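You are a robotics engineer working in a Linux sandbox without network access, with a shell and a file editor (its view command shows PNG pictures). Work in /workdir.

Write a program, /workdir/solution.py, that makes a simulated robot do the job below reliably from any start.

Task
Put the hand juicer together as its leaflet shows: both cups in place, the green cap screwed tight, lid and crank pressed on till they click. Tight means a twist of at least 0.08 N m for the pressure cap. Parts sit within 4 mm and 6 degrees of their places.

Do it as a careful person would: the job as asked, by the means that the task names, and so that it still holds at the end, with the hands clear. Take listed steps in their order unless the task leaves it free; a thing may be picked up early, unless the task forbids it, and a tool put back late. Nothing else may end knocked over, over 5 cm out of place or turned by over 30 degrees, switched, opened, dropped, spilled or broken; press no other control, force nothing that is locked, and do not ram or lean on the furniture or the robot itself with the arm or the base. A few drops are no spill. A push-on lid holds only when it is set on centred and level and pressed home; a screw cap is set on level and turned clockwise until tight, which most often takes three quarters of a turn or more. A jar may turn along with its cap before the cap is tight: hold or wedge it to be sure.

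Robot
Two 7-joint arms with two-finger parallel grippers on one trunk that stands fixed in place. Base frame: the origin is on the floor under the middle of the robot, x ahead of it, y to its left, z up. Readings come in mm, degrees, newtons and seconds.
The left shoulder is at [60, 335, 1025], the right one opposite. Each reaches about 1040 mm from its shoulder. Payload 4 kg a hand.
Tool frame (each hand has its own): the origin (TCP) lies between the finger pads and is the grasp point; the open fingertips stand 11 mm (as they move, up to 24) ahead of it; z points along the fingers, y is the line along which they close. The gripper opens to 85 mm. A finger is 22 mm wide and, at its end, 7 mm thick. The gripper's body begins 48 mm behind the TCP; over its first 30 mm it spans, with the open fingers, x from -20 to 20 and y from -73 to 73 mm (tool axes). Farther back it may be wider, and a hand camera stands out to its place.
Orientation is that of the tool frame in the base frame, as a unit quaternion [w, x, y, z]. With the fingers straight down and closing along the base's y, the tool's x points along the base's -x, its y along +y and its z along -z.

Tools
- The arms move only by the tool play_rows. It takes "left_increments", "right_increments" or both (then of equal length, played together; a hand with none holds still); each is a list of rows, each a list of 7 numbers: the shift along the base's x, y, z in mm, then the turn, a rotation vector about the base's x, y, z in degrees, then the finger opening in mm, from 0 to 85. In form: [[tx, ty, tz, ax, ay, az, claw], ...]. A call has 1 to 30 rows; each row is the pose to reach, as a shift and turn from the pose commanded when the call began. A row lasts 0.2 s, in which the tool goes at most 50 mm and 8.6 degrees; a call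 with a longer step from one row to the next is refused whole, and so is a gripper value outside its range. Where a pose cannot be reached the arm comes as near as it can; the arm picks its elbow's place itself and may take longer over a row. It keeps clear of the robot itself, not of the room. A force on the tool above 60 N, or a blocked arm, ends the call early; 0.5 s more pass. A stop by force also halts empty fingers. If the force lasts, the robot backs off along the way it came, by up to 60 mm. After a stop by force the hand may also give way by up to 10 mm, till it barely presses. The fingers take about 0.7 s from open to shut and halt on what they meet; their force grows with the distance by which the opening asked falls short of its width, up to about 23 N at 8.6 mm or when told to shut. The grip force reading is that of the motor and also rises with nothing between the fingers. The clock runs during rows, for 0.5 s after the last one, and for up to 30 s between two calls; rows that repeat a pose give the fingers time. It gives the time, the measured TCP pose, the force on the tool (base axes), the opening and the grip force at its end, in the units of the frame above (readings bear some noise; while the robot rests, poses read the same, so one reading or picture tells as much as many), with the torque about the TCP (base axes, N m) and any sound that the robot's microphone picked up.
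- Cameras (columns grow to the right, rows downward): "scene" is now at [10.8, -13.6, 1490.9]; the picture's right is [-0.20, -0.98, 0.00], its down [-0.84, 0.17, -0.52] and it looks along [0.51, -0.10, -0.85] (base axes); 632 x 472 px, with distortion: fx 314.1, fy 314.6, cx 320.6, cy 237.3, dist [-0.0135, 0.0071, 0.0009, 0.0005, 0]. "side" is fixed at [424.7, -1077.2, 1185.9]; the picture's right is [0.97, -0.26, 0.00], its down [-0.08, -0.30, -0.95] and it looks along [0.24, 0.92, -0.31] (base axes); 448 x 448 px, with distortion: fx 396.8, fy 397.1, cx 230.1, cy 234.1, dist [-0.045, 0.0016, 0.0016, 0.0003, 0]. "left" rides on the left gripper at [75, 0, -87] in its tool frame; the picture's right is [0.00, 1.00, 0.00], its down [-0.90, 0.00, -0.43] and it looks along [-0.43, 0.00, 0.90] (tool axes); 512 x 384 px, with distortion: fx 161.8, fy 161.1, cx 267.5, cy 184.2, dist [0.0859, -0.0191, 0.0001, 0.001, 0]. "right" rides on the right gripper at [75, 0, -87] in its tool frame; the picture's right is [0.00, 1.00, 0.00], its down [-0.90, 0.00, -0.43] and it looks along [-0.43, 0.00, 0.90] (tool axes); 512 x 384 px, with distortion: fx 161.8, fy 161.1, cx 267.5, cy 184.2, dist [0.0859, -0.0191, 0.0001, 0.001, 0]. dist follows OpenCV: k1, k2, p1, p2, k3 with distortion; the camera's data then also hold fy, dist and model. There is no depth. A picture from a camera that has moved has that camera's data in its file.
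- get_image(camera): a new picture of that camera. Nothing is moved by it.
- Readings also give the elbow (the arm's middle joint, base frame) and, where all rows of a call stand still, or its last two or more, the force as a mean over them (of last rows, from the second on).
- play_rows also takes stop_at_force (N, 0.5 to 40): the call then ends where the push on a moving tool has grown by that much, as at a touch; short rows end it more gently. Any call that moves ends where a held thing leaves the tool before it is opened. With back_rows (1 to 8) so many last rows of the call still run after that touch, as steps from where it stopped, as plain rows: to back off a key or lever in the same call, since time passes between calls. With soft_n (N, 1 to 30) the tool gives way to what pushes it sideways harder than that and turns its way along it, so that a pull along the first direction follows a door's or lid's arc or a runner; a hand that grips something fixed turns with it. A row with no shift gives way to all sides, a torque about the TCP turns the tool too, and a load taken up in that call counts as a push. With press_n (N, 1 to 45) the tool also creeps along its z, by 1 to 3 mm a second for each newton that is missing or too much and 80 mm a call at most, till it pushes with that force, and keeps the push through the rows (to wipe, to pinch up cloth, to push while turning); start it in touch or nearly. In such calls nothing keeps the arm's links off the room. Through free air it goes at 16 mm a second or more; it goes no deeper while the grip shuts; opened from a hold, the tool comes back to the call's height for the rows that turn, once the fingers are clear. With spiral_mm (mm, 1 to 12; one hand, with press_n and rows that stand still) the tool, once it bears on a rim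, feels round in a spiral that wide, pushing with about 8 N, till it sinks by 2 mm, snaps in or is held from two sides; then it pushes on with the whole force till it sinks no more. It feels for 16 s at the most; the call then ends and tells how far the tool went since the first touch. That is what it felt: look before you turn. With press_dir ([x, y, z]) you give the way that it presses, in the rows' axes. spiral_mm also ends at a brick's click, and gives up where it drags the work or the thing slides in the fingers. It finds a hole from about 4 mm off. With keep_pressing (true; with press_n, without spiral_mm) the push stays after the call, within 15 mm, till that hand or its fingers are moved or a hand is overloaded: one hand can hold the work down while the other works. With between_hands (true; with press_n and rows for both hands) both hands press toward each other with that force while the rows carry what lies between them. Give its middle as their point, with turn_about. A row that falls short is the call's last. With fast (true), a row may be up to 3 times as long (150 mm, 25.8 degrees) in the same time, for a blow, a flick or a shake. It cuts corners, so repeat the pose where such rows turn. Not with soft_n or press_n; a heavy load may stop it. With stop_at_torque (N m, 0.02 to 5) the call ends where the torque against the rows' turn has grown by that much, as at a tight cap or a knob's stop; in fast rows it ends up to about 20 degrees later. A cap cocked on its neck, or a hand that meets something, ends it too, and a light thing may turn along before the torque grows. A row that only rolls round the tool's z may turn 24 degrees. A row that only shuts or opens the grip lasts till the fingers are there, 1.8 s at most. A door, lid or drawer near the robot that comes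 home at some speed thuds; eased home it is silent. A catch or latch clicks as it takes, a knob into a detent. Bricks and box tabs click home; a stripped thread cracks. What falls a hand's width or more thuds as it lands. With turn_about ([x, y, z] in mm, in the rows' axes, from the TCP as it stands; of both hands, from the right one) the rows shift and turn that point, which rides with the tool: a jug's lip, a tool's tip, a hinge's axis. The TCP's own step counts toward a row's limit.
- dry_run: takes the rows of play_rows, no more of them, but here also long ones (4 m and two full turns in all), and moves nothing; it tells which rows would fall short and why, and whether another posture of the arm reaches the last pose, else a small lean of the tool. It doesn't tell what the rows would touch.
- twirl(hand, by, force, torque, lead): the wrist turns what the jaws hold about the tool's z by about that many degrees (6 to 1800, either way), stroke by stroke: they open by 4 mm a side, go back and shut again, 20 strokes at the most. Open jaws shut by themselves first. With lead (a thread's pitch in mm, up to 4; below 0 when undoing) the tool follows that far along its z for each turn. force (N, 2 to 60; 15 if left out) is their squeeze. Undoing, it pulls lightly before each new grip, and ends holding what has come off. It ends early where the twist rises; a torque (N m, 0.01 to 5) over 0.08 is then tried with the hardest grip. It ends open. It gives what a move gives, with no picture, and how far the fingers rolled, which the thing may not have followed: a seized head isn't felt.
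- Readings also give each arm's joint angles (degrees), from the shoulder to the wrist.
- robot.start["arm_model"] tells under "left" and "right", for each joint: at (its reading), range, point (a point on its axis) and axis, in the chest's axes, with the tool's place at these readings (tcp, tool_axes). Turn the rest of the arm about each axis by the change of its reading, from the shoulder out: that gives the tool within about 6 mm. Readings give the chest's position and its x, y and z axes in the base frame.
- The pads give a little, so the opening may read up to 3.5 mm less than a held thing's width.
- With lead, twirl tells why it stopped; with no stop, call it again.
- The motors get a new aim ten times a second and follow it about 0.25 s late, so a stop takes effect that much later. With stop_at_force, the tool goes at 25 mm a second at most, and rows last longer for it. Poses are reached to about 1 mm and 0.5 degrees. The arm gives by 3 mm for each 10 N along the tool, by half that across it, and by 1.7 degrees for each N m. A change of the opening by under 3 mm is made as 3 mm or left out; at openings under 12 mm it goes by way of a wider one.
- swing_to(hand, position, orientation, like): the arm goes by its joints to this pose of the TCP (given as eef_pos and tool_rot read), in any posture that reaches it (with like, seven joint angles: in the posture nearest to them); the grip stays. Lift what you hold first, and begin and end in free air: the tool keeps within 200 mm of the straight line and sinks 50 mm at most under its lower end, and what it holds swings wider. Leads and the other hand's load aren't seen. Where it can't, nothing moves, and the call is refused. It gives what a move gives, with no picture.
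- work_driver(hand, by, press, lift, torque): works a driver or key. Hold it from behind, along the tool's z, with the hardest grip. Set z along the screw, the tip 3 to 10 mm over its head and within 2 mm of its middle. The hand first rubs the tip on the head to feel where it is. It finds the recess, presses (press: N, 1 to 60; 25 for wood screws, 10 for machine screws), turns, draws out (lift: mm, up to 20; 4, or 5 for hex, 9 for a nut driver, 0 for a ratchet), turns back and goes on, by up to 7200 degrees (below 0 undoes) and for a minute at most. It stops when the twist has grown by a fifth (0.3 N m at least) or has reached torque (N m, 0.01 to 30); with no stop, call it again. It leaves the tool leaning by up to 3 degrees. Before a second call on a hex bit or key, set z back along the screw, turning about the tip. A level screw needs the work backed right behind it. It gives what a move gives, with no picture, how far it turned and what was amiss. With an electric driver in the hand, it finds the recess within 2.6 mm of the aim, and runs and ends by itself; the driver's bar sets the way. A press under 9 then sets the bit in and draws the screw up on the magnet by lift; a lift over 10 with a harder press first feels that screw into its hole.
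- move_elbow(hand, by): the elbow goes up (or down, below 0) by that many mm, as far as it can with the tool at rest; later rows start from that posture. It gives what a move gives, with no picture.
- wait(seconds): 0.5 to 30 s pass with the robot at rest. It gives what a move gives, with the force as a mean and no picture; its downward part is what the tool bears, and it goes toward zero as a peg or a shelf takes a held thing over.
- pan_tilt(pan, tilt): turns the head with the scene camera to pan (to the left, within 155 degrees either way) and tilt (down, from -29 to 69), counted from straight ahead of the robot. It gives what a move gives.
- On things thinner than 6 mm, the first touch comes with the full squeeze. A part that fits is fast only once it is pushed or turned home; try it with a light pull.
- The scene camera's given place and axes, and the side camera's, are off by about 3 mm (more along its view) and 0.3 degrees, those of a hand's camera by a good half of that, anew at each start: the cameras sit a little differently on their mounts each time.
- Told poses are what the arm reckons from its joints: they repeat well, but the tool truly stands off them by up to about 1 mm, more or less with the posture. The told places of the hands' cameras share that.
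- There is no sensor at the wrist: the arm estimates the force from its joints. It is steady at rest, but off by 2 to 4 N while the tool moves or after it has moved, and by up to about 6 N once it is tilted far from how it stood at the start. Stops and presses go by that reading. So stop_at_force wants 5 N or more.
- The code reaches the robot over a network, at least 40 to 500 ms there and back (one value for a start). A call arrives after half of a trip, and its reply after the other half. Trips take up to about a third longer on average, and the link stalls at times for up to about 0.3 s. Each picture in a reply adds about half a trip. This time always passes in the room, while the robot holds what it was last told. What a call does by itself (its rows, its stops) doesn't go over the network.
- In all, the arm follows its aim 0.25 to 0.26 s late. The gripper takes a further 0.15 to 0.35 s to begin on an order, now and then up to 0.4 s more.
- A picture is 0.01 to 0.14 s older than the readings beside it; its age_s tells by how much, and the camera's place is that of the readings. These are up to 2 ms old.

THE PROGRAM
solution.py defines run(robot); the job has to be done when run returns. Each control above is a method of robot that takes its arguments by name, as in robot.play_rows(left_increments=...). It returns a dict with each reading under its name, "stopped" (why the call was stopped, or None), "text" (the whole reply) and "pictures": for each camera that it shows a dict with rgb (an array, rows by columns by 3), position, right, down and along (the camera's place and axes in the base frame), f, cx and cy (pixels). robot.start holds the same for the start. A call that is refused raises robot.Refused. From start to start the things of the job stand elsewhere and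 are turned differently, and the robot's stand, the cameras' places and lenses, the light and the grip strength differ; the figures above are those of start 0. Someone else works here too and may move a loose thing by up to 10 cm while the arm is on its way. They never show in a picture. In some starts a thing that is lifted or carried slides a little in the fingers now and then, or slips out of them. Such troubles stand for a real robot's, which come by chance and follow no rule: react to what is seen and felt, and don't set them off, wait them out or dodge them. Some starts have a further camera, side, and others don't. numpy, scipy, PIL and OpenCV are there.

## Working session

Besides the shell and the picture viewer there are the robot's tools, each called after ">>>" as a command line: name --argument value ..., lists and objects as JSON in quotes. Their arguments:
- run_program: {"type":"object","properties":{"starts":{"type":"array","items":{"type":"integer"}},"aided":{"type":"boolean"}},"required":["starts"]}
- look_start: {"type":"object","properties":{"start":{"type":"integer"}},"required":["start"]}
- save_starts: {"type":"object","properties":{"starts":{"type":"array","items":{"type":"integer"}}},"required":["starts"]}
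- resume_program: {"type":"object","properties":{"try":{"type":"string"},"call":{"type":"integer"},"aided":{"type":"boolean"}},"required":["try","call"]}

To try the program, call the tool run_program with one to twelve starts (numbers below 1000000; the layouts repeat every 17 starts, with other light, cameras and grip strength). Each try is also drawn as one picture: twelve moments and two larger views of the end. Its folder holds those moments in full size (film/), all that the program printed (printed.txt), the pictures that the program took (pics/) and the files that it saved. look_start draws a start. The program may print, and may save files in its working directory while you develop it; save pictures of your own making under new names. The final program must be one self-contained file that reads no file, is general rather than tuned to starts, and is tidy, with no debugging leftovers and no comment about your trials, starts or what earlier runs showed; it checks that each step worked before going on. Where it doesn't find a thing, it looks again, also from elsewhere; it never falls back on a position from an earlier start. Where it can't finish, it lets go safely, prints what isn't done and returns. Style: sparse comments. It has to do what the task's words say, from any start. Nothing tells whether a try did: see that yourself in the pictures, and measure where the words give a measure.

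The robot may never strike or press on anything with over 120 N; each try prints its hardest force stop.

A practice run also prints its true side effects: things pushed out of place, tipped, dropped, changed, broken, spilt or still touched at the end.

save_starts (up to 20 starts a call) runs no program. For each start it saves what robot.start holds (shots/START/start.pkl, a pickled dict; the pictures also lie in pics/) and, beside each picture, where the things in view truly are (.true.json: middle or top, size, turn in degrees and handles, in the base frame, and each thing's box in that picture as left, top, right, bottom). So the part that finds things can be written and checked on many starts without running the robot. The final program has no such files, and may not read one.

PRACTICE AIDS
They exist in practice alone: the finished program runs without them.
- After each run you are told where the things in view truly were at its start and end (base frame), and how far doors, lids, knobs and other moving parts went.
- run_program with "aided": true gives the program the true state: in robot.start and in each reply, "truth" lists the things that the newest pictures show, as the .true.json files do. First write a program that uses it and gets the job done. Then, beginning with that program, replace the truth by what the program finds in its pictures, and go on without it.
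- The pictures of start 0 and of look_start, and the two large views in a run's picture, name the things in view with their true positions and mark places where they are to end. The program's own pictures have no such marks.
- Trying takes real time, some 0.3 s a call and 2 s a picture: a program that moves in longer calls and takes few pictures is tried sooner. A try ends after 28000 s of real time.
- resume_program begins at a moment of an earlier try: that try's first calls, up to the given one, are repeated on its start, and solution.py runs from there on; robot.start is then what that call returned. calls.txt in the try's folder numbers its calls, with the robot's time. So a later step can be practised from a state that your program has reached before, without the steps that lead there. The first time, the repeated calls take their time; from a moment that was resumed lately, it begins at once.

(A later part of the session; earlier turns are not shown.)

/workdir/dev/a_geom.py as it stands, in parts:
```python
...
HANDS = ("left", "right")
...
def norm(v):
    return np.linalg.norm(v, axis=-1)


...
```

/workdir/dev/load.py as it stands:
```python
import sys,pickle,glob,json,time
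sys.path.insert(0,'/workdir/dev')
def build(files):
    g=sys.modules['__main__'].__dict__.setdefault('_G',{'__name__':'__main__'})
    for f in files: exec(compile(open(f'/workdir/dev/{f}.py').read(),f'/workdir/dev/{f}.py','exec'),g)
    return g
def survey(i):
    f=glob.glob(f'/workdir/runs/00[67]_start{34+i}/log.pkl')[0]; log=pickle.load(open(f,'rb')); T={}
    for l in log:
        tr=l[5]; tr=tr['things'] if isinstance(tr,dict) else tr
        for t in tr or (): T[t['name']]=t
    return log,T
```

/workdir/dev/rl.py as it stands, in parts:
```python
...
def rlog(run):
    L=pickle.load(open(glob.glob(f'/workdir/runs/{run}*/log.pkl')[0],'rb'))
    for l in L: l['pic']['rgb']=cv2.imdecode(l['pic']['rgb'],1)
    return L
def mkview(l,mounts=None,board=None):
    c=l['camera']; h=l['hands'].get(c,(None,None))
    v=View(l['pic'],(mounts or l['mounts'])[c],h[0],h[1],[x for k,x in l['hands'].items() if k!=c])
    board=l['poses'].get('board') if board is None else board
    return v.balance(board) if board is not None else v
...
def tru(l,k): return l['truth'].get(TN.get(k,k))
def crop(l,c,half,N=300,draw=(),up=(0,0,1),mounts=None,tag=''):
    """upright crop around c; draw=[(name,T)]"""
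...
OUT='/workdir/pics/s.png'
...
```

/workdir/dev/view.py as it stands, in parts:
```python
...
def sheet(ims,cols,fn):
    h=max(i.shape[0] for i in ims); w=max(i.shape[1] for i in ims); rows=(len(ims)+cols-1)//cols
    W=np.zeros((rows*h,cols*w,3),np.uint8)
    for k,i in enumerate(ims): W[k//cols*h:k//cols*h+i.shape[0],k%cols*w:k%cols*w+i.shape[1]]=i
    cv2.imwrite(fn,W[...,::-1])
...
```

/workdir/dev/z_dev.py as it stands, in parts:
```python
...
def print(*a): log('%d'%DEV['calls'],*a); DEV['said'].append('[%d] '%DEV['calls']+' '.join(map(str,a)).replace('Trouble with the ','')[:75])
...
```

```bash
cd /workdir; for s in 85 86 89 91 93 98 99; do echo == $s; grep -E "^ |Trouble|reach|no view|NOT|pressed|centred|lowered.*left=[0-9][0-9]|seated (lid|crank)" runs/029_start$s/notes.txt | grep -v "swing_to\|move_elbow" | cut -c1-175; grep -c swing_to runs/029_start$s/notes.txt; done
```

```text
== 85
57 Trouble with the juice cup: it is no longer where it was.
212 451s centred? bowl: off=[-0.80 -0.44 0.08] yaw=-1.34 share=0.56 err[0.4 -1.3 0.4] tilt 0:0 yaw 0.2
   [238] left hand out of reach, approached as far as the arm can: row 11 (row 11: joint 5, 7 at its end (1 is at the shoulder); short by 3.0 mm and 1.0 degrees)
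365 786s seated lid: share=0.61 off=[0.61 0.55 -0.58] tilt=0.51 yaw=-2.58 err[0.1 0.3 0.5] tilt 0:0 yaw -0.1
   [370] heard: snap
370 798s pressed lid: left=2.77 force=[0.00 0.80 21.0] at=[0.89 0.19 -2.9] lean=0.00 err[0.1 0.3 1.5] tilt 0:0 yaw 0.9
442 948s seated crank: share=0.59 off=[-0.79 1.4 1.9] tilt=4.64 yaw=1.33 err[1.2 0.2 1.5] tilt 0:5 yaw -0.2
   [447] heard: snap
447 958s pressed crank: left=4.12 force=[-0.10 1.0 21.1] at=[1.0 0.28 -1.1] lean=8.00 err[0.2 0.2 1.5] tilt 0:0 yaw -0.2
453 967s centred? bowl: off=[-1.7 -0.10 0.12] yaw=-1.07 share=0.55 err[-0.1 -1.2 0.5] tilt 0:0 yaw 0.5
6
== 86
217 463s centred? bowl: off=[-0.82 -0.90 -0.09] yaw=-0.93 share=0.54 err[0.2 -0.1 -0.1] tilt 0:0 yaw 0.5
365 773s seated lid: share=0.66 off=[0.41 -0.70 -0.47] tilt=0.05 yaw=-0.77 err[0.2 0.9 -0.0] tilt 0:0 yaw -0.2
365 773s out of reach right: joints=[16.6 42.5 -26.0 59.3 31.6 67.8 133.4] to=[665.7 -59.9 1028.7] z=[0.14 -0.01 -0.99] 
   [372] heard: snap
433 918s out of reach left: joints=[16.5 55.1 18.7 71.5 -22.7 80.3 -8.3] to=[653.9 -60.9 1034.8] z=[0.38 0.06 -0.92] 
449 963s seated crank: share=0.31 off=[-0.18 -1.6 1.7] tilt=0.77 yaw=1.58 err[0.2 0.4 2.0] tilt 0:6 yaw 0.1
   [458] heard: snap
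458 989s pressed crank: left=3.93 force=[1.4 -1.1 21.1] at=[0.81 0.50 -1.5] lean=8.00 err[-0.8 -0.6 1.0] tilt 0:0 yaw 1.1
464 998s centred? bowl: off=[0.60 -0.71 -0.18] yaw=0.49 share=0.55 err[0.3 -0.4 -0.1] tilt 0:0 yaw -0.0
10
== 89
114 221s out of reach right: joints=[-59.1 22.3 -53.2 91.3 18.6 75.2 3.1] to=[363.4 188.2 919.3] z=[0.58 0.33 -0.75] 
114 221s no view : why=the right arm cannot get there 
114 221s out of reach right: joints=[-59.1 22.3 -53.2 91.3 18.6 75.2 3.1] to=[382.0 181.9 927.0] z=[0.91 0.25 -0.33] 
114 221s no view : why=the right arm cannot get there 
218 396s centred? bowl: off=[-1.8 -0.85 0.01] yaw=-1.90 share=0.47 err[-0.6 -0.3 0.1] tilt 0:0 yaw -0.2
229 412s centred? bowl: off=[0.49 -0.48 0.00] yaw=-0.27 share=0.46 err[-0.3 -0.3 0.2] tilt 0:0 yaw 0.4
   [297] stopped: stopped in row 5 (right hand): the held thing left the tool; the commanded pose is now the measured one
297 Trouble with the strainer: it slipped out of the fingers.
   [399] stopped: stopped in row 9 (right hand): the held thing left the tool; the commanded pose is now the measured one
   [399] heard: thud
399 Trouble with the lid: it slipped out of the fingers.
   [422] stopped: stopped in row 12 (right hand): the held thing left the tool; the commanded pose is now the measured one
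   [422] heard: thud, thud
422 Trouble with the lid: it slipped out of the fingers.
458 852s seated lid: share=0.63 off=[-0.19 0.15 0.06] tilt=0.13 yaw=0.27 err[0.7 0.1 0.3] tilt 0:0 yaw -0.8
   [463] heard: snap
463 863s pressed lid: left=2.76 force=[-4.1 -1.2 24.0] at=[-0.14 -1.4 -3.3] lean=0.00 err[-0.3 0.1 1.3] tilt 0:0 yaw -0.8
   [505] stopped: stopped in row 27 (left hand): the held thing left the tool; the commanded pose is now the measured one
   [505] heard: thud
505 Trouble with the crank: it slipped out of the fingers.
518 963s out of reach left: joints=[-2.9 24.2 25.5 122.3 -41.6 47.6 -53.3] to=[510.6 451.3 815.4] z=[0.11 -0.64 -0.76] 
563 1047s seated crank: share=0.66 off=[0.93 3.3 1.1] tilt=4.96 yaw=-0.59 err[0.9 -0.0 1.3] tilt 0:5 yaw 0.3
   [568] heard: snap
568 1058s pressed crank: left=4.58 force=[-1.1 -0.60 20.8] at=[0.97 -0.73 -1.1] lean=0.00 err[-0.1 -0.0 1.3] tilt 0:0 yaw 0.3
574 1065s centred? bowl: off=[1.5 -0.41 -0.14] yaw=0.24 share=0.60 err[-0.4 -0.7 0.0] tilt 0:0 yaw -0.1
12
== 91
31 79s out of reach left: joints=[-18.9 31.3 -18.3 105.0 -14.9 41.4 -97.7] to=[590.2 306.1 852.6] z=[0.00 0.00 -1.0] 
52 130s NOT SEATED pulp cup: share=0.67 off=[0.53 -2.2 -0.43] tilt=1.94 yaw=0.00 err[-1.8 -0.5 -0.4] tilt 2:0
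71 167s out of reach left: joints=[-48.7 18.6 -36.8 91.3 11.6 74.0 10.4] to=[636.0 -4.5 872.9] z=[-0.44 -0.73 -0.53] 
71 167s no view : why=the left arm cannot get there 
119 260s out of reach right: joints=[-57.3 22.3 -50.8 90.6 17.7 75.8 4.2] to=[361.0 190.7 918.9] z=[0.58 0.33 -0.75] 
119 260s no view : why=the right arm cannot get there 
119 260s out of reach right: joints=[-57.3 22.3 -50.8 90.6 17.7 75.8 4.2] to=[379.6 184.5 926.5] z=[0.91 0.25 -0.33] 
119 260s no view : why=the right arm cannot get there 
228 456s centred? bowl: off=[-0.71 -0.57 0.33] yaw=-0.92 share=0.53 err[-1.1 -0.2 0.3] tilt 0:0 yaw 0.5
234 469s out of reach right: joints=[-57.2 22.3 -50.7 90.6 17.6 75.8 4.3] to=[285.3 207.1 809.6] z=[0.52 0.02 -0.85] 
234 Trouble with the seal: the right arm cannot get there.
343 704s seated lid: share=0.51 off=[0.88 0.27 -0.96] tilt=0.69 yaw=0.14 err[-0.3 -0.5 0.2] tilt 0:0 yaw -1.2
   [350] heard: snap
350 723s pressed lid: left=2.58 force=[-2.2 1.9 19.6] at=[0.07 -1.5 -3.3] lean=0.00 err[-0.3 -0.5 1.2] tilt 0:0 yaw -1.2
   [351] stopped: stopped in row 4 (left hand): the held thing left the tool; the commanded pose is now the measured one
   [389] stopped: stopped in row 4 (right hand): the arm was blocked (upper arm on something outside); the commanded pose is now
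   [389] right hand out of reach, approached as far as the arm can: row 3 (row 3: joint 2, 7 at its end (1 is at the shoulder); short by 12.0 mm and 2.0 degrees)
389 Trouble with the crank: the right arm was stopped: stopped in row 4 (right hand): the arm was blocked (upper arm on something outside); the commanded pose is now the measu
406 860s out of reach left: joints=[38.1 71.3 -32.4 112.3 55.9 97.3 135.1] to=[515.6 91.0 1035.3] z=[-0.16 0.26 -0.95] 
410 877s out of reach right: joints=[-58.2 22.6 -52.1 90.7 18.1 75.9 3.9] to=[394.9 113.7 1074.0] z=[0.86 -0.25 -0.45] 
410 877s no view : why=the right arm cannot get there 
423 905s seated crank: share=0.56 off=[-0.06 0.43 -0.13] tilt=2.23 yaw=0.05 err[-0.3 0.0 1.2] tilt 0:4 yaw 0.7
   [428] heard: snap
428 917s pressed crank: left=4.32 force=[-1.2 2.9 21.9] at=[0.72 -1.1 -1.2] lean=0.00 err[-1.3 1.0 1.2] tilt 0:0 yaw 0.7
435 930s centred? bowl: off=[-1.4 0.24 0.06] yaw=-0.86 share=0.49 err[-1.5 -0.6 0.0] tilt 0:0 yaw -0.5
11
== 93
53 113s out of reach left: joints=[-58.3 22.3 -52.0 90.9 18.0 75.4 4.1] to=[278.3 -261.6 788.8] z=[0.89 0.13 -0.43] 
53 Trouble with the juice cup: the left arm cannot get there.
59 128s out of reach left: joints=[-58.3 22.3 -52.0 90.9 18.0 75.4 4.1] to=[278.4 -261.9 788.8] z=[0.89 0.14 -0.43] 
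59 Trouble with the juice cup: the left arm cannot get there.
64 140s out of reach left: joints=[-58.3 22.3 -52.0 90.9 18.0 75.4 4.1] to=[278.2 -262.0 788.7] z=[0.89 0.14 -0.43] 
64 Trouble with the juice cup: the left arm cannot get there.
69 153s out of reach left: joints=[-58.3 22.3 -51.9 90.9 17.9 75.4 4.1] to=[289.7 -255.7 805.5] z=[0.68 0.03 -0.73] 
69 Trouble with the juice cup: the left arm cannot get there.
237 457s centred? bowl: off=[-1.9 -0.47 0.22] yaw=-2.31 share=0.44 err[-0.2 -0.4 0.0] tilt 0:0 yaw 0.2
248 473s centred? bowl: off=[1.2 0.20 0.39] yaw=0.38 share=0.45 err[-0.1 -0.1 0.2] tilt 0:0 yaw -0.1
307 Trouble with the auger: it is no longer where it was.
357 669s seated lid: share=0.57 off=[0.29 0.58 -0.85] tilt=0.38 yaw=-3.71 err[0.6 -0.0 0.1] tilt 0:0 yaw -0.5
   [365] heard: snap
365 689s pressed lid: left=3.35 force=[-3.9 1.6 21.5] at=[0.43 -0.24 -2.1] lean=0.00 err[0.6 -0.0 1.1] tilt 0:0 yaw -0.5
439 820s seated crank: share=0.51 off=[-0.96 1.7 1.3] tilt=4.16 yaw=3.11 err[0.9 0.1 2.1] tilt 0:6 yaw -0.7
   [447] heard: snap
447 840s pressed crank: left=4.77 force=[0.10 -1.9 21.4] at=[0.58 -0.26 -0.46] lean=0.00 err[0.9 0.1 1.1] tilt 0:0 yaw -0.7
454 851s centred? bowl: off=[1.1 0.75 0.07] yaw=1.07 share=0.58 err[-0.0 -0.2 -0.1] tilt 0:0 yaw -0.4
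7
== 98
131 268s out of reach right: joints=[29.5 49.9 16.6 50.4 -5.0 78.8 -75.6] to=[668.9 -124.1 935.8] z=[0.00 0.00 -1.00] 
200 414s centred? bowl: off=[-0.74 -0.64 0.10] yaw=-0.98 share=0.56 err[1.2 -0.2 0.6] tilt 0:0 yaw 0.2
206 430s out of reach left: joints=[-9.1 35.7 -35.7 116.7 2.5 40.1 -76.4] to=[424.2 117.3 822.6] z=[-0.12 -0.07 -0.99] 
309 635s seated lid: share=0.61 off=[-1.7 0.20 -0.09] tilt=0.68 yaw=1.23 err[0.8 -1.2 0.5] tilt 0:0 yaw 0.3
   [314] heard: snap
314 647s pressed lid: left=3.29 force=[-2.5 -5.5 22.3] at=[1.1 -0.62 -2.1] lean=8.00 err[-0.2 -1.2 1.5] tilt 0:0 yaw -0.7
   [315] stopped: stopped in row 4 (right hand): the held thing left the tool; the commanded pose is now the measured one
393 809s seated crank: share=0.66 off=[0.21 -0.40 2.0] tilt=3.18 yaw=-2.27 err[-0.1 -0.4 1.5] tilt 0:5 yaw 0.8
   [398] heard: snap
398 818s pressed crank: left=5.26 force=[-1.7 -2.7 21.6] at=[0.74 0.77 -0.14] lean=16.00 err[-1.1 -0.4 1.5] tilt 0:1 yaw 0.8
404 825s centred? bowl: off=[-0.16 0.22 0.01] yaw=-0.57 share=0.60 err[1.5 0.1 0.5] tilt 0:0 yaw 0.6
12
== 99
35 88s out of reach left: joints=[3.0 66.1 -33.1 65.4 84.8 49.8 110.3] to=[675.8 286.4 809.4] z=[-0.11 -0.64 -0.76] 
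261 572s centred? bowl: off=[-1.4 0.05 0.15] yaw=0.71 share=0.44 err[0.1 0.4 0.2] tilt 0:0 yaw 3.0
362 792s seated lid: share=0.69 off=[0.17 0.07 -0.25] tilt=0.25 yaw=-0.40 err[1.0 1.6 0.5] tilt 0:0 yaw 0.1
   [370] heard: snap
376 829s out of reach left: joints=[-11.2 40.6 -38.7 102.2 6.9 52.3 -78.6] to=[492.0 116.7 850.5] z=[-0.10 -0.10 -0.99] 
447 993s seated crank: share=0.58 off=[1.0 0.18 1.2] tilt=3.92 yaw=-0.46 err[1.0 -0.3 1.5] tilt 0:4 yaw 0.1
   [455] heard: snap
455 1015s pressed crank: left=4.07 force=[-1.4 -0.40 21.4] at=[0.62 -0.48 -1.2] lean=8.00 err[0.0 0.7 1.5] tilt 0:0 yaw 0.1
461 1025s centred? bowl: off=[-0.37 -0.94 0.33] yaw=-1.02 share=0.51 err[-0.8 -0.3 0.4] tilt 0:0 yaw 0.3
5
```

```bash
cd /workdir
cat > dev/t.py <<'E'
from rl import *
L=rlog('029_start88'); ims=[]
for i,l in enumerate(L):
    if 142<=l['call']<=185:
        t=tru(l,'cap'); ims.append(crop(l,t['centre'],30,250))
for l in L:
    if 184<=l['call']<=185: pass
L=rlog('029_start99')
for i,l in enumerate(L):
    if 150<=l['call']<=190:
        t=tru(l,'cap'); v=mkview(l)
        if norm(v.eye-t['centre'])<220 and len(ims)<20: ims.append(crop(l,t['centre'],30,250,tag='99 t%d'%t['tilt']))
sheet(ims,5,OUT)
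E
python3 dev/t.py; grep " cap" runs/029_start99/notes.txt | grep -v stroke| cut -c1-170
```

```text
23 34s surveyed cap: score=0.44 err[-0.6 -0.3 0.3] tilt 89:90
124 272s located cap: score=0.49 by=0.74 err[-0.1 -0.2 -0.3] tilt 90:90
124 272s plan cap: arm=left kind=[1 110 0] cost=8.67 final=False opening=51 goal=[469.8 248.5 766.1] err[-0.1 -0.2 -0.3] tilt 90:90
128 281s pregrasp cap: score=0.39 err[-0.1 -0.2 -0.3] tilt 90:90
131 288s gripped cap: width=29.60 expected=29 err[-0.1 -0.2 -0.3] tilt 90:90
133 290s in hand cap: support=[0.51 99.9] moved=[0.05 0.22 -0.26 0.10 -1.6 -0.26] err[-0.4 -0.3 0.0] tilt 91:91
135 297s in hand cap: support=[0.60 101.5] moved=[-1.6 -0.27 0.23 0.14 0.19 -0.36] err[0.0 1.3 -0.8] tilt 90:89
137 301s set down cap: left=0.29 err[0.2 0.7 -1.1] tilt 90:89
144 315s located cap: score=0.65 by=3.08 err[-0.1 1.1 1.0] tilt 90:90
144 315s plan cap: arm=left kind=[0 35 0] cost=1.97 final=False opening=51 goal=[465.3 240.7 752.0] err[-0.1 1.1 1.0] tilt 90:90
147 324s pregrasp cap: score=0.34 err[-0.1 1.1 1.0] tilt 90:90
150 331s gripped cap: width=29.60 expected=29 err[-0.1 1.1 0.9] tilt 90:90
152 332s in hand cap: support=[0.47 80.7] moved=[2.9 0.55 -1.9 0.10 0.59 0.07] err[-2.5 -2.4 -0.5] tilt 90:90
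154 338s in hand cap: support=[0.45 117.8] moved=[-0.96 -0.45 -1.0 -0.02 -10.7 -0.02] err[0.1 1.3 3.2] tilt 11:1
156 343s set down cap: left=1.15 err[-0.1 2.6 3.1] tilt 0:10
164 361s located cap: score=0.63 by=4.73 err[0.6 1.4 1.0] tilt 1:0
164 361s plan cap: arm=left kind=[0 0 0] cost=0.04 final=True opening=51 goal=[613.1 123.6 861.0] err[0.6 1.4 1.0] tilt 1:0
168 371s pregrasp cap: score=0.62 err[0.6 1.4 1.0] tilt 1:0
171 378s gripped cap: width=29.60 expected=29 err[0.6 0.3 0.9] tilt 1:0
173 380s in hand cap: support=[0.61 119.1] moved=[-0.55 0.28 1.9 -0.06 1.6 0.00] err[1.3 0.9 -0.6] tilt 1:0
178 393s in hand cap: support=[0.54 156.3] moved=[0.16 0.10 0.01 -0.30 0.47 0.01] err[0.3 1.4 -1.4] tilt 1:1
180 399s lowered cap: left=0.94 force=[-0.50 -1.1 1.3] err[-0.1 1.3 -1.1] tilt 0:2
186 413s seated cap: share=0.54 off=[-0.08 0.92 -0.85] tilt=0.51 yaw=-0.00 err[0.7 1.3 -0.0] tilt 0:0
```

View /workdir/pics/s.png

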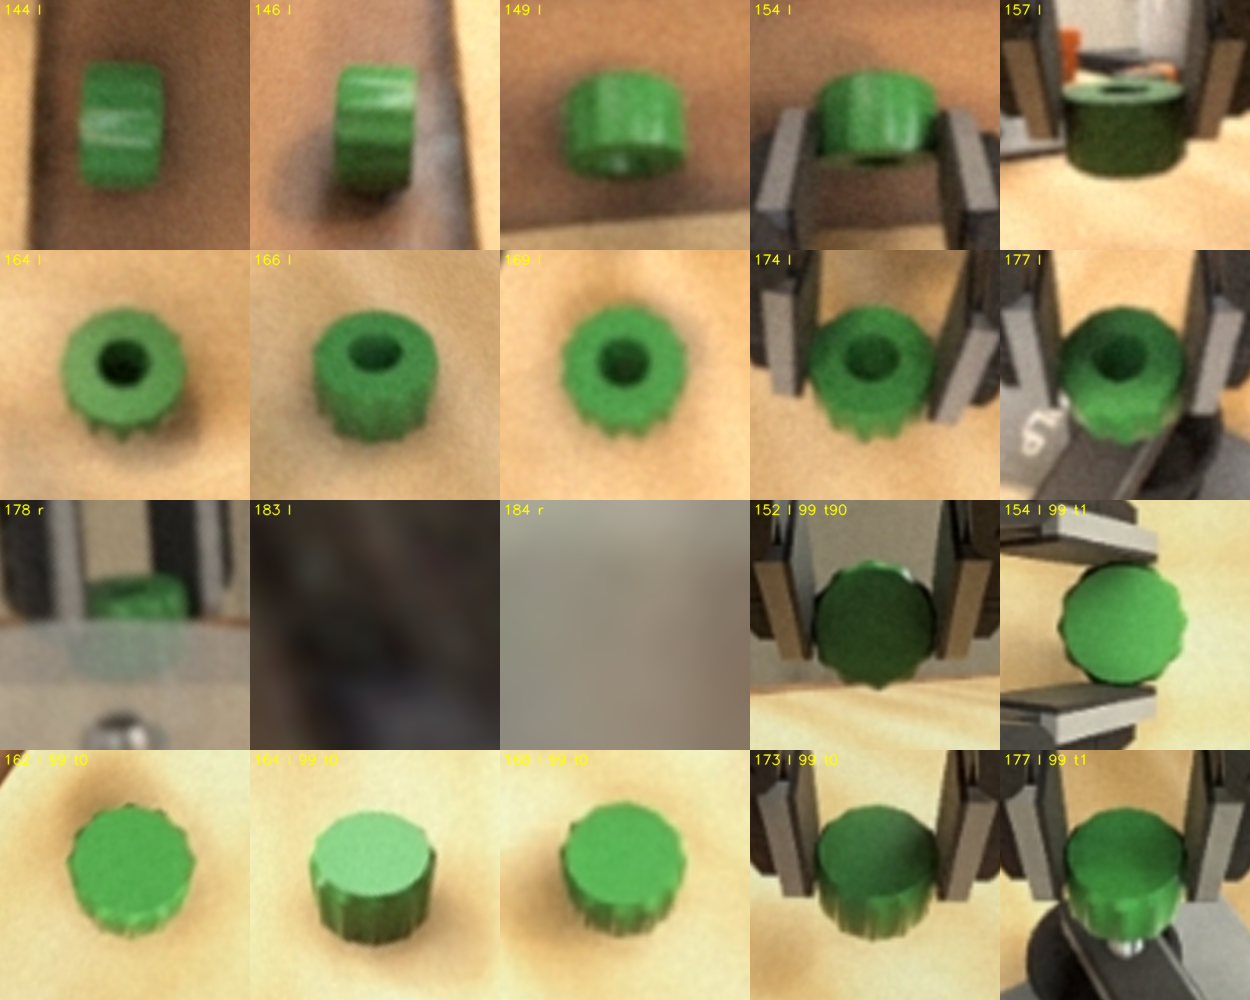

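```bash
cd /workdir; cat > dev/t.py <<'E'
from rl import *
np.set_printoptions(precision=0,suppress=True,linewidth=200)
import sys
def show(run,a,b,sides=HANDS):
    for c,t,n,o,st,h in pickle.load(open(f'/workdir/runs/{run}/trace.pkl','rb')):
        if a<=c<=b: print(c,'%.0f'%t,n,o if n!='swing_to' else '',str(st)[:40],*['%s %s z%s o%.0f F%s J%s'%(s[0],h[s][0][:3,3],h[s][0][:3,2]*100,h[s][1],np.array(h[s][2]),np.array(h[s][3])) for s in sides])
if __name__=='__main__': show(sys.argv[1],int(sys.argv[2]),int(sys.argv[3]),sys.argv[4:] or HANDS)
E
cp dev/t.py dev/tr.py; python3 dev/tr.py 029_start91 378 412 right; awk '$1>=378 && $1<=424 || /^ /' runs/029_start91/notes.txt | grep -v "^   \[[0-2]\?[0-9]\?[0-9]\]" | cut -c1-190; python3 dev/tr.py 029_start86 366 374 right
```

```text
379 786 play_rows {} None r [ 440. -480. 1030.] z[   0.    0. -100.] o85 F[0. 2. 0.] J[-58.  22. -52.  91.  18.  75.   4.]
380 787 play_rows {} None r [ 440. -480. 1030.] z[   0.    0. -100.] o85 F[0. 2. 0.] J[-58.  22. -52.  91.  18.  75.   4.]
381 791 play_rows {} None r [ 440. -480. 1030.] z[   0.    0. -100.] o85 F[0. 1. 0.] J[-58.  22. -52.  91.  18.  75.   4.]
383 795 play_rows {} None r [ 440. -480. 1030.] z[   0.    0. -100.] o85 F[-0.  2.  1.] J[-58.  22. -52.  91.  18.  75.   4.]
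385 799 play_rows {} None r [ 440. -480. 1030.] z[   0.    0. -100.] o85 F[-1.  1.  0.] J[-58.  22. -52.  91.  18.  75.   4.]
386 803 swing_to  None r [ 440. -480. 1030.] z[   0.    0. -100.] o85 F[-0.  2.  0.] J[-58.  22. -52.  91.  18.  75.   4.]
387 804 play_rows {} None r [ 440. -480. 1030.] z[   0.    0. -100.] o85 F[-1.  2.  0.] J[-58.  22. -52.  91.  18.  75.   4.]
388 811 play_rows {} None r [343.  36. 862.] z[ 23.  70. -68.] o48 F[1. 4. 0.] J[  -9.   95. -104.  140.  -57.  -77. -175.]
389 814 play_rows {} stopped in row 4 (right hand): the arm w r [331. 112. 852.] z[ 25.  77. -59.] o48 F[ 1.  4. -1.] J[  10.  119. -120.  137.  -40.  -98. -175.]
390 815 move_elbow {'hand': 'right', 'by': 200} None r [331. 112. 852.] z[ 25.  77. -59.] o48 F[ 1.  4. -1.] J[  10.  119. -120.  137.  -40.  -98. -175.]
391 816 play_rows {} None r [331. 112. 852.] z[ 25.  77. -59.] o48 F[ 1.  4. -1.] J[  10.  119. -120.  137.  -40.  -98. -175.]
392 823 play_rows {} None r [ 425. -396. 1005.] z[  4.  12. -99.] o85 F[-0.  2. -1.] J[ -52.   76. -130.  102. -117. -117.  106.]
393 825 play_rows {} None r [ 440. -480. 1030.] z[  -0.   -0. -100.] o85 F[-0.  2.  0.] J[ -60.   68. -120.   91. -116. -118.  136.]
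394 837 swing_to  None r [ 440. -480. 1030.] z[  -0.    0. -100.] o85 F[ 0.  2. -0.] J[-58.  23. -52.  91.  18.  76.   4.]
395 840 play_rows {} None r [ 440. -480. 1030.] z[  -0.    0. -100.] o85 F[ 0.  2. -0.] J[-58.  23. -52.  91.  18.  76.   4.]
397 844 play_rows {} None r [ 440. -480. 1030.] z[  -0.    0. -100.] o85 F[ 0.  2. -0.] J[-58.  23. -52.  91.  18.  76.   4.]
399 847 play_rows {} None r [ 440. -480. 1030.] z[  -0.    0. -100.] o85 F[0. 2. 0.] J[-58.  23. -52.  91.  18.  76.   4.]
400 852 play_rows {} None r [ 440. -480. 1030.] z[  -0.    0. -100.] o85 F[-0.  2. -0.] J[-58.  23. -52.  91.  18.  76.   4.]
402 854 play_rows {} None r [ 440. -480. 1030.] z[  -0.    0. -100.] o85 F[-0.  2. -0.] J[-58.  23. -52.  91.  18.  76.   4.]
403 857 play_rows {'stop_at_force': 7} None r [ 440. -480. 1030.] z[  -0.    0. -100.] o85 F[-0.  2. -0.] J[-58.  23. -52.  91.  18.  76.   4.]
404 859 play_rows {} None r [ 440. -480. 1030.] z[  -0.    0. -100.] o85 F[-0.  2. -0.] J[-58.  23. -52.  91.  18.  76.   4.]
405 860 play_rows {} None r [ 440. -480. 1030.] z[  -0.    0. -100.] o85 F[-0.  2. -0.] J[-58.  23. -52.  91.  18.  76.   4.]
407 868 play_rows {} None r [ 440. -480. 1030.] z[  -0.    0. -100.] o85 F[-1.  2.  0.] J[-58.  23. -52.  91.  18.  76.   4.]
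408 870 play_rows {} None r [ 440. -480. 1030.] z[  -0.    0. -100.] o85 F[-1.  2. -0.] J[-58.  23. -52.  91.  18.  76.   4.]
409 874 swing_to  None r [ 440. -480. 1030.] z[  -0.    0. -100.] o85 F[-1.  2. -0.] J[-58.  23. -52.  91.  18.  76.   4.]
410 877 play_rows {} None r [ 440. -480. 1030.] z[  -0.    0. -100.] o85 F[-1.  2. -1.] J[-58.  23. -52.  91.  18.  76.   4.]
411 882 play_rows {} None r [ 468.  -31. 1026.] z[ 22.  95. -22.] o85 F[ 2.  4. -1.] J[-46.  72. -86. 124. -18.   1.  39.]
   [304] move_elbow left
   [319] swing_to left
   [350] heard: snap
   [351] stopped: stopped in row 4 (left hand): the held thing left the tool; the commanded pose is now the measured one
   [367] move_elbow left
379 786s seated pusher: share=0.73 off=[-0.30 -0.19 -0.40] tilt=0.58 yaw=-0.00 err[0.5 -0.9 1.8] tilt 0:0
384 795s located crank: score=0.55 by=1.28 err[-0.3 -0.7 -1.0] tilt 85:86
384 795s plan crank: arm=right kind=[0 -24 0] cost=8.54 final=True opening=48 goal=[513.4 97.1 975.2] err[-0.3 -0.7 -1.0] tilt 85:86
   [386] swing_to left
   [389] stopped: stopped in row 4 (right hand): the arm was blocked (upper arm on something outside); the commanded pose is now
   [389] right hand out of reach, approached as far as the arm can: row 3 (row 3: joint 2, 7 at its end (1 is at the shoulder); short by 12.0 mm and 2.0 degrees)
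389 Trouble with the crank: the right arm was stopped: stopped in row 4 (right hand): the arm was blocked (upper arm on something outside); the commanded pose is now the measured one.
   [390] move_elbow right
   [394] swing_to right
398 844s located crank: score=0.59 by=2.64 err[0.4 -0.2 -1.3] tilt 87:86
398 844s plan crank: arm=left kind=[0 -16 0] cost=9.65 final=True opening=48 goal=[513.4 97.1 975.2] err[0.4 -0.2 -1.3] tilt 87:86
401 852s pregrasp crank: score=0.34 err[0.4 -0.2 -1.3] tilt 87:86
404 859s gripped crank: width=26.70 expected=26 err[-1.5 -1.0 -1.1] tilt 87:85
406 860s in hand crank: support=[0.60 145.1] moved=[3.3 0.80 -0.82 0.06 1.6 0.77] err[-1.0 -1.1 1.6] tilt 88:85
406 860s out of reach left: joints=[38.1 71.3 -32.4 112.3 55.9 97.3 135.1] to=[515.6 91.0 1035.3] z=[-0.16 0.26 -0.95] 
   [409] swing_to left
410 877s out of reach right: joints=[-58.2 22.6 -52.1 90.7 18.1 75.9 3.9] to=[394.9 113.7 1074.0] z=[0.86 -0.25 -0.45] 
410 877s no view : why=the right arm cannot get there 
413 882s in hand crank: support=[0.54 322.8] moved=[-0.41 3.1 1.6 -0.10 -1.1 -0.04] err[-1.5 -1.0 0.9] tilt 1:3 yaw -1.2
413 882s base auger: eyes=2 err[-1.1 0.2 0.2] tilt 0:0
416 890s lowered crank: left=2.44 force=[-0.20 -1.3 5.2] err[-1.5 -1.2 0.8] tilt 0:2 yaw -1.2
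   [421] move_elbow right
   [423] swing_to right
423 905s seated crank: share=0.56 off=[-0.06 0.43 -0.13] tilt=2.23 yaw=0.05 err[-0.3 0.0 1.2] tilt 0:4 yaw 0.7
   [428] heard: snap
   [430] move_elbow left
   [437] swing_to left
366 775 play_rows {} None r [ 672.  -61. 1027.] z[ 33.  -2. -94.] o45 F[ 0.  1. -0.] J[ 17.  42. -26.  56.  31.  72. 135.]
367 781 play_rows {} None r [ 441. -480. 1030.] z[  -0.   -0. -100.] o85 F[-0.  0. -1.] J[-15.  15.   9.  92.  -2.  73.  24.]
368 785 swing_to  None r [ 440. -480. 1030.] z[   0.    0. -100.] o85 F[ 1.  0. -2.] J[-59.  23. -53.  91.  18.  76.   4.]
369 786 play_rows {} None r [ 440. -479. 1054.] z[   0.    0. -100.] o85 F[ 0. -0. -1.] J[-59.  21. -53.  88.  17.  79.   5.]
370 790 play_rows {} None r [ 666.  -60. 1029.] z[ 14.  -2. -99.] o30 F[-0.  0. -1.] J[ 16.  52. -38.  35.  35.  93. -42.]
371 794 play_rows {'stop_at_force': 7} None r [666. -60. 958.] z[ 14.  -1. -99.] o30 F[ 1.  1. -1.] J[ 12.  53. -40.  48.  37.  81. -46.]
372 796 play_rows {'stop_at_force': 7} None r [665. -60. 951.] z[ 14.  -1. -99.] o31 F[1. 0. 2.] J[ 12.  53. -40.  50.  37.  80. -47.]
373 799 play_rows {} None r [ 666.  -60. 1027.] z[ 14.  -1. -99.] o30 F[ 0.  0. -1.] J[ 15.  52. -39.  37.  35.  91. -42.]
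374 801 play_rows {} None r [ 666.  -60. 1027.] z[ 14.  -1. -99.] o30 F[ 0.  0. -1.] J[ 15.  52. -39.  37.  35.  91. -42.]
```

```bash
cd /workdir; wc -l dev/*.py; cat dev/mk.sh; ls runs | tail -12
```

```text
   266 dev/a_geom.py
    55 dev/b_hand.py
    63 dev/b_parts.py
   267 dev/c_vision.py
   166 dev/d_arm.py
    25 dev/dimfit.py
    22 dev/dims.py
    11 dev/e1.py
    23 dev/e2.py
    39 dev/e3.py
    26 dev/e4.py
   258 dev/e_find.py
   275 dev/f_plan.py
    30 dev/fing.py
    50 dev/fitdims.py
    41 dev/fitdims2.py
   528 dev/g_job.py
    46 dev/lib0.py
    12 dev/load.py
    10 dev/ov.py
    33 dev/rl.py
     9 dev/stats.py
    24 dev/stats2.py
     7 dev/t.py
    23 dev/t_hand.py
    31 dev/tfind.py
    45 dev/tplan.py
     7 dev/tr.py
    16 dev/tshow.py
    30 dev/view.py
     5 dev/x1.py
     2 dev/x2.py
    14 dev/x3.py
    11 dev/x4.py
    14 dev/x5.py
    13 dev/x6.py
    62 dev/z_dev.py
  2559 total
#!/bin/bash
# mk.sh [experiment file]: dev build of solution.py
cd /workdir/dev; cat a_geom.py b_hand.py b_parts.py c_vision.py d_arm.py e_find.py f_plan.py g_job.py z_dev.py $1 > ../solution.py; python3 -c "import ast;ast.parse(open('/workdir/solution.py').read())"
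027_start71
027_start72
027_start79
028_start71
029_start85
029_start86
029_start88
029_start89
029_start91
029_start93
029_start98
029_start99
```

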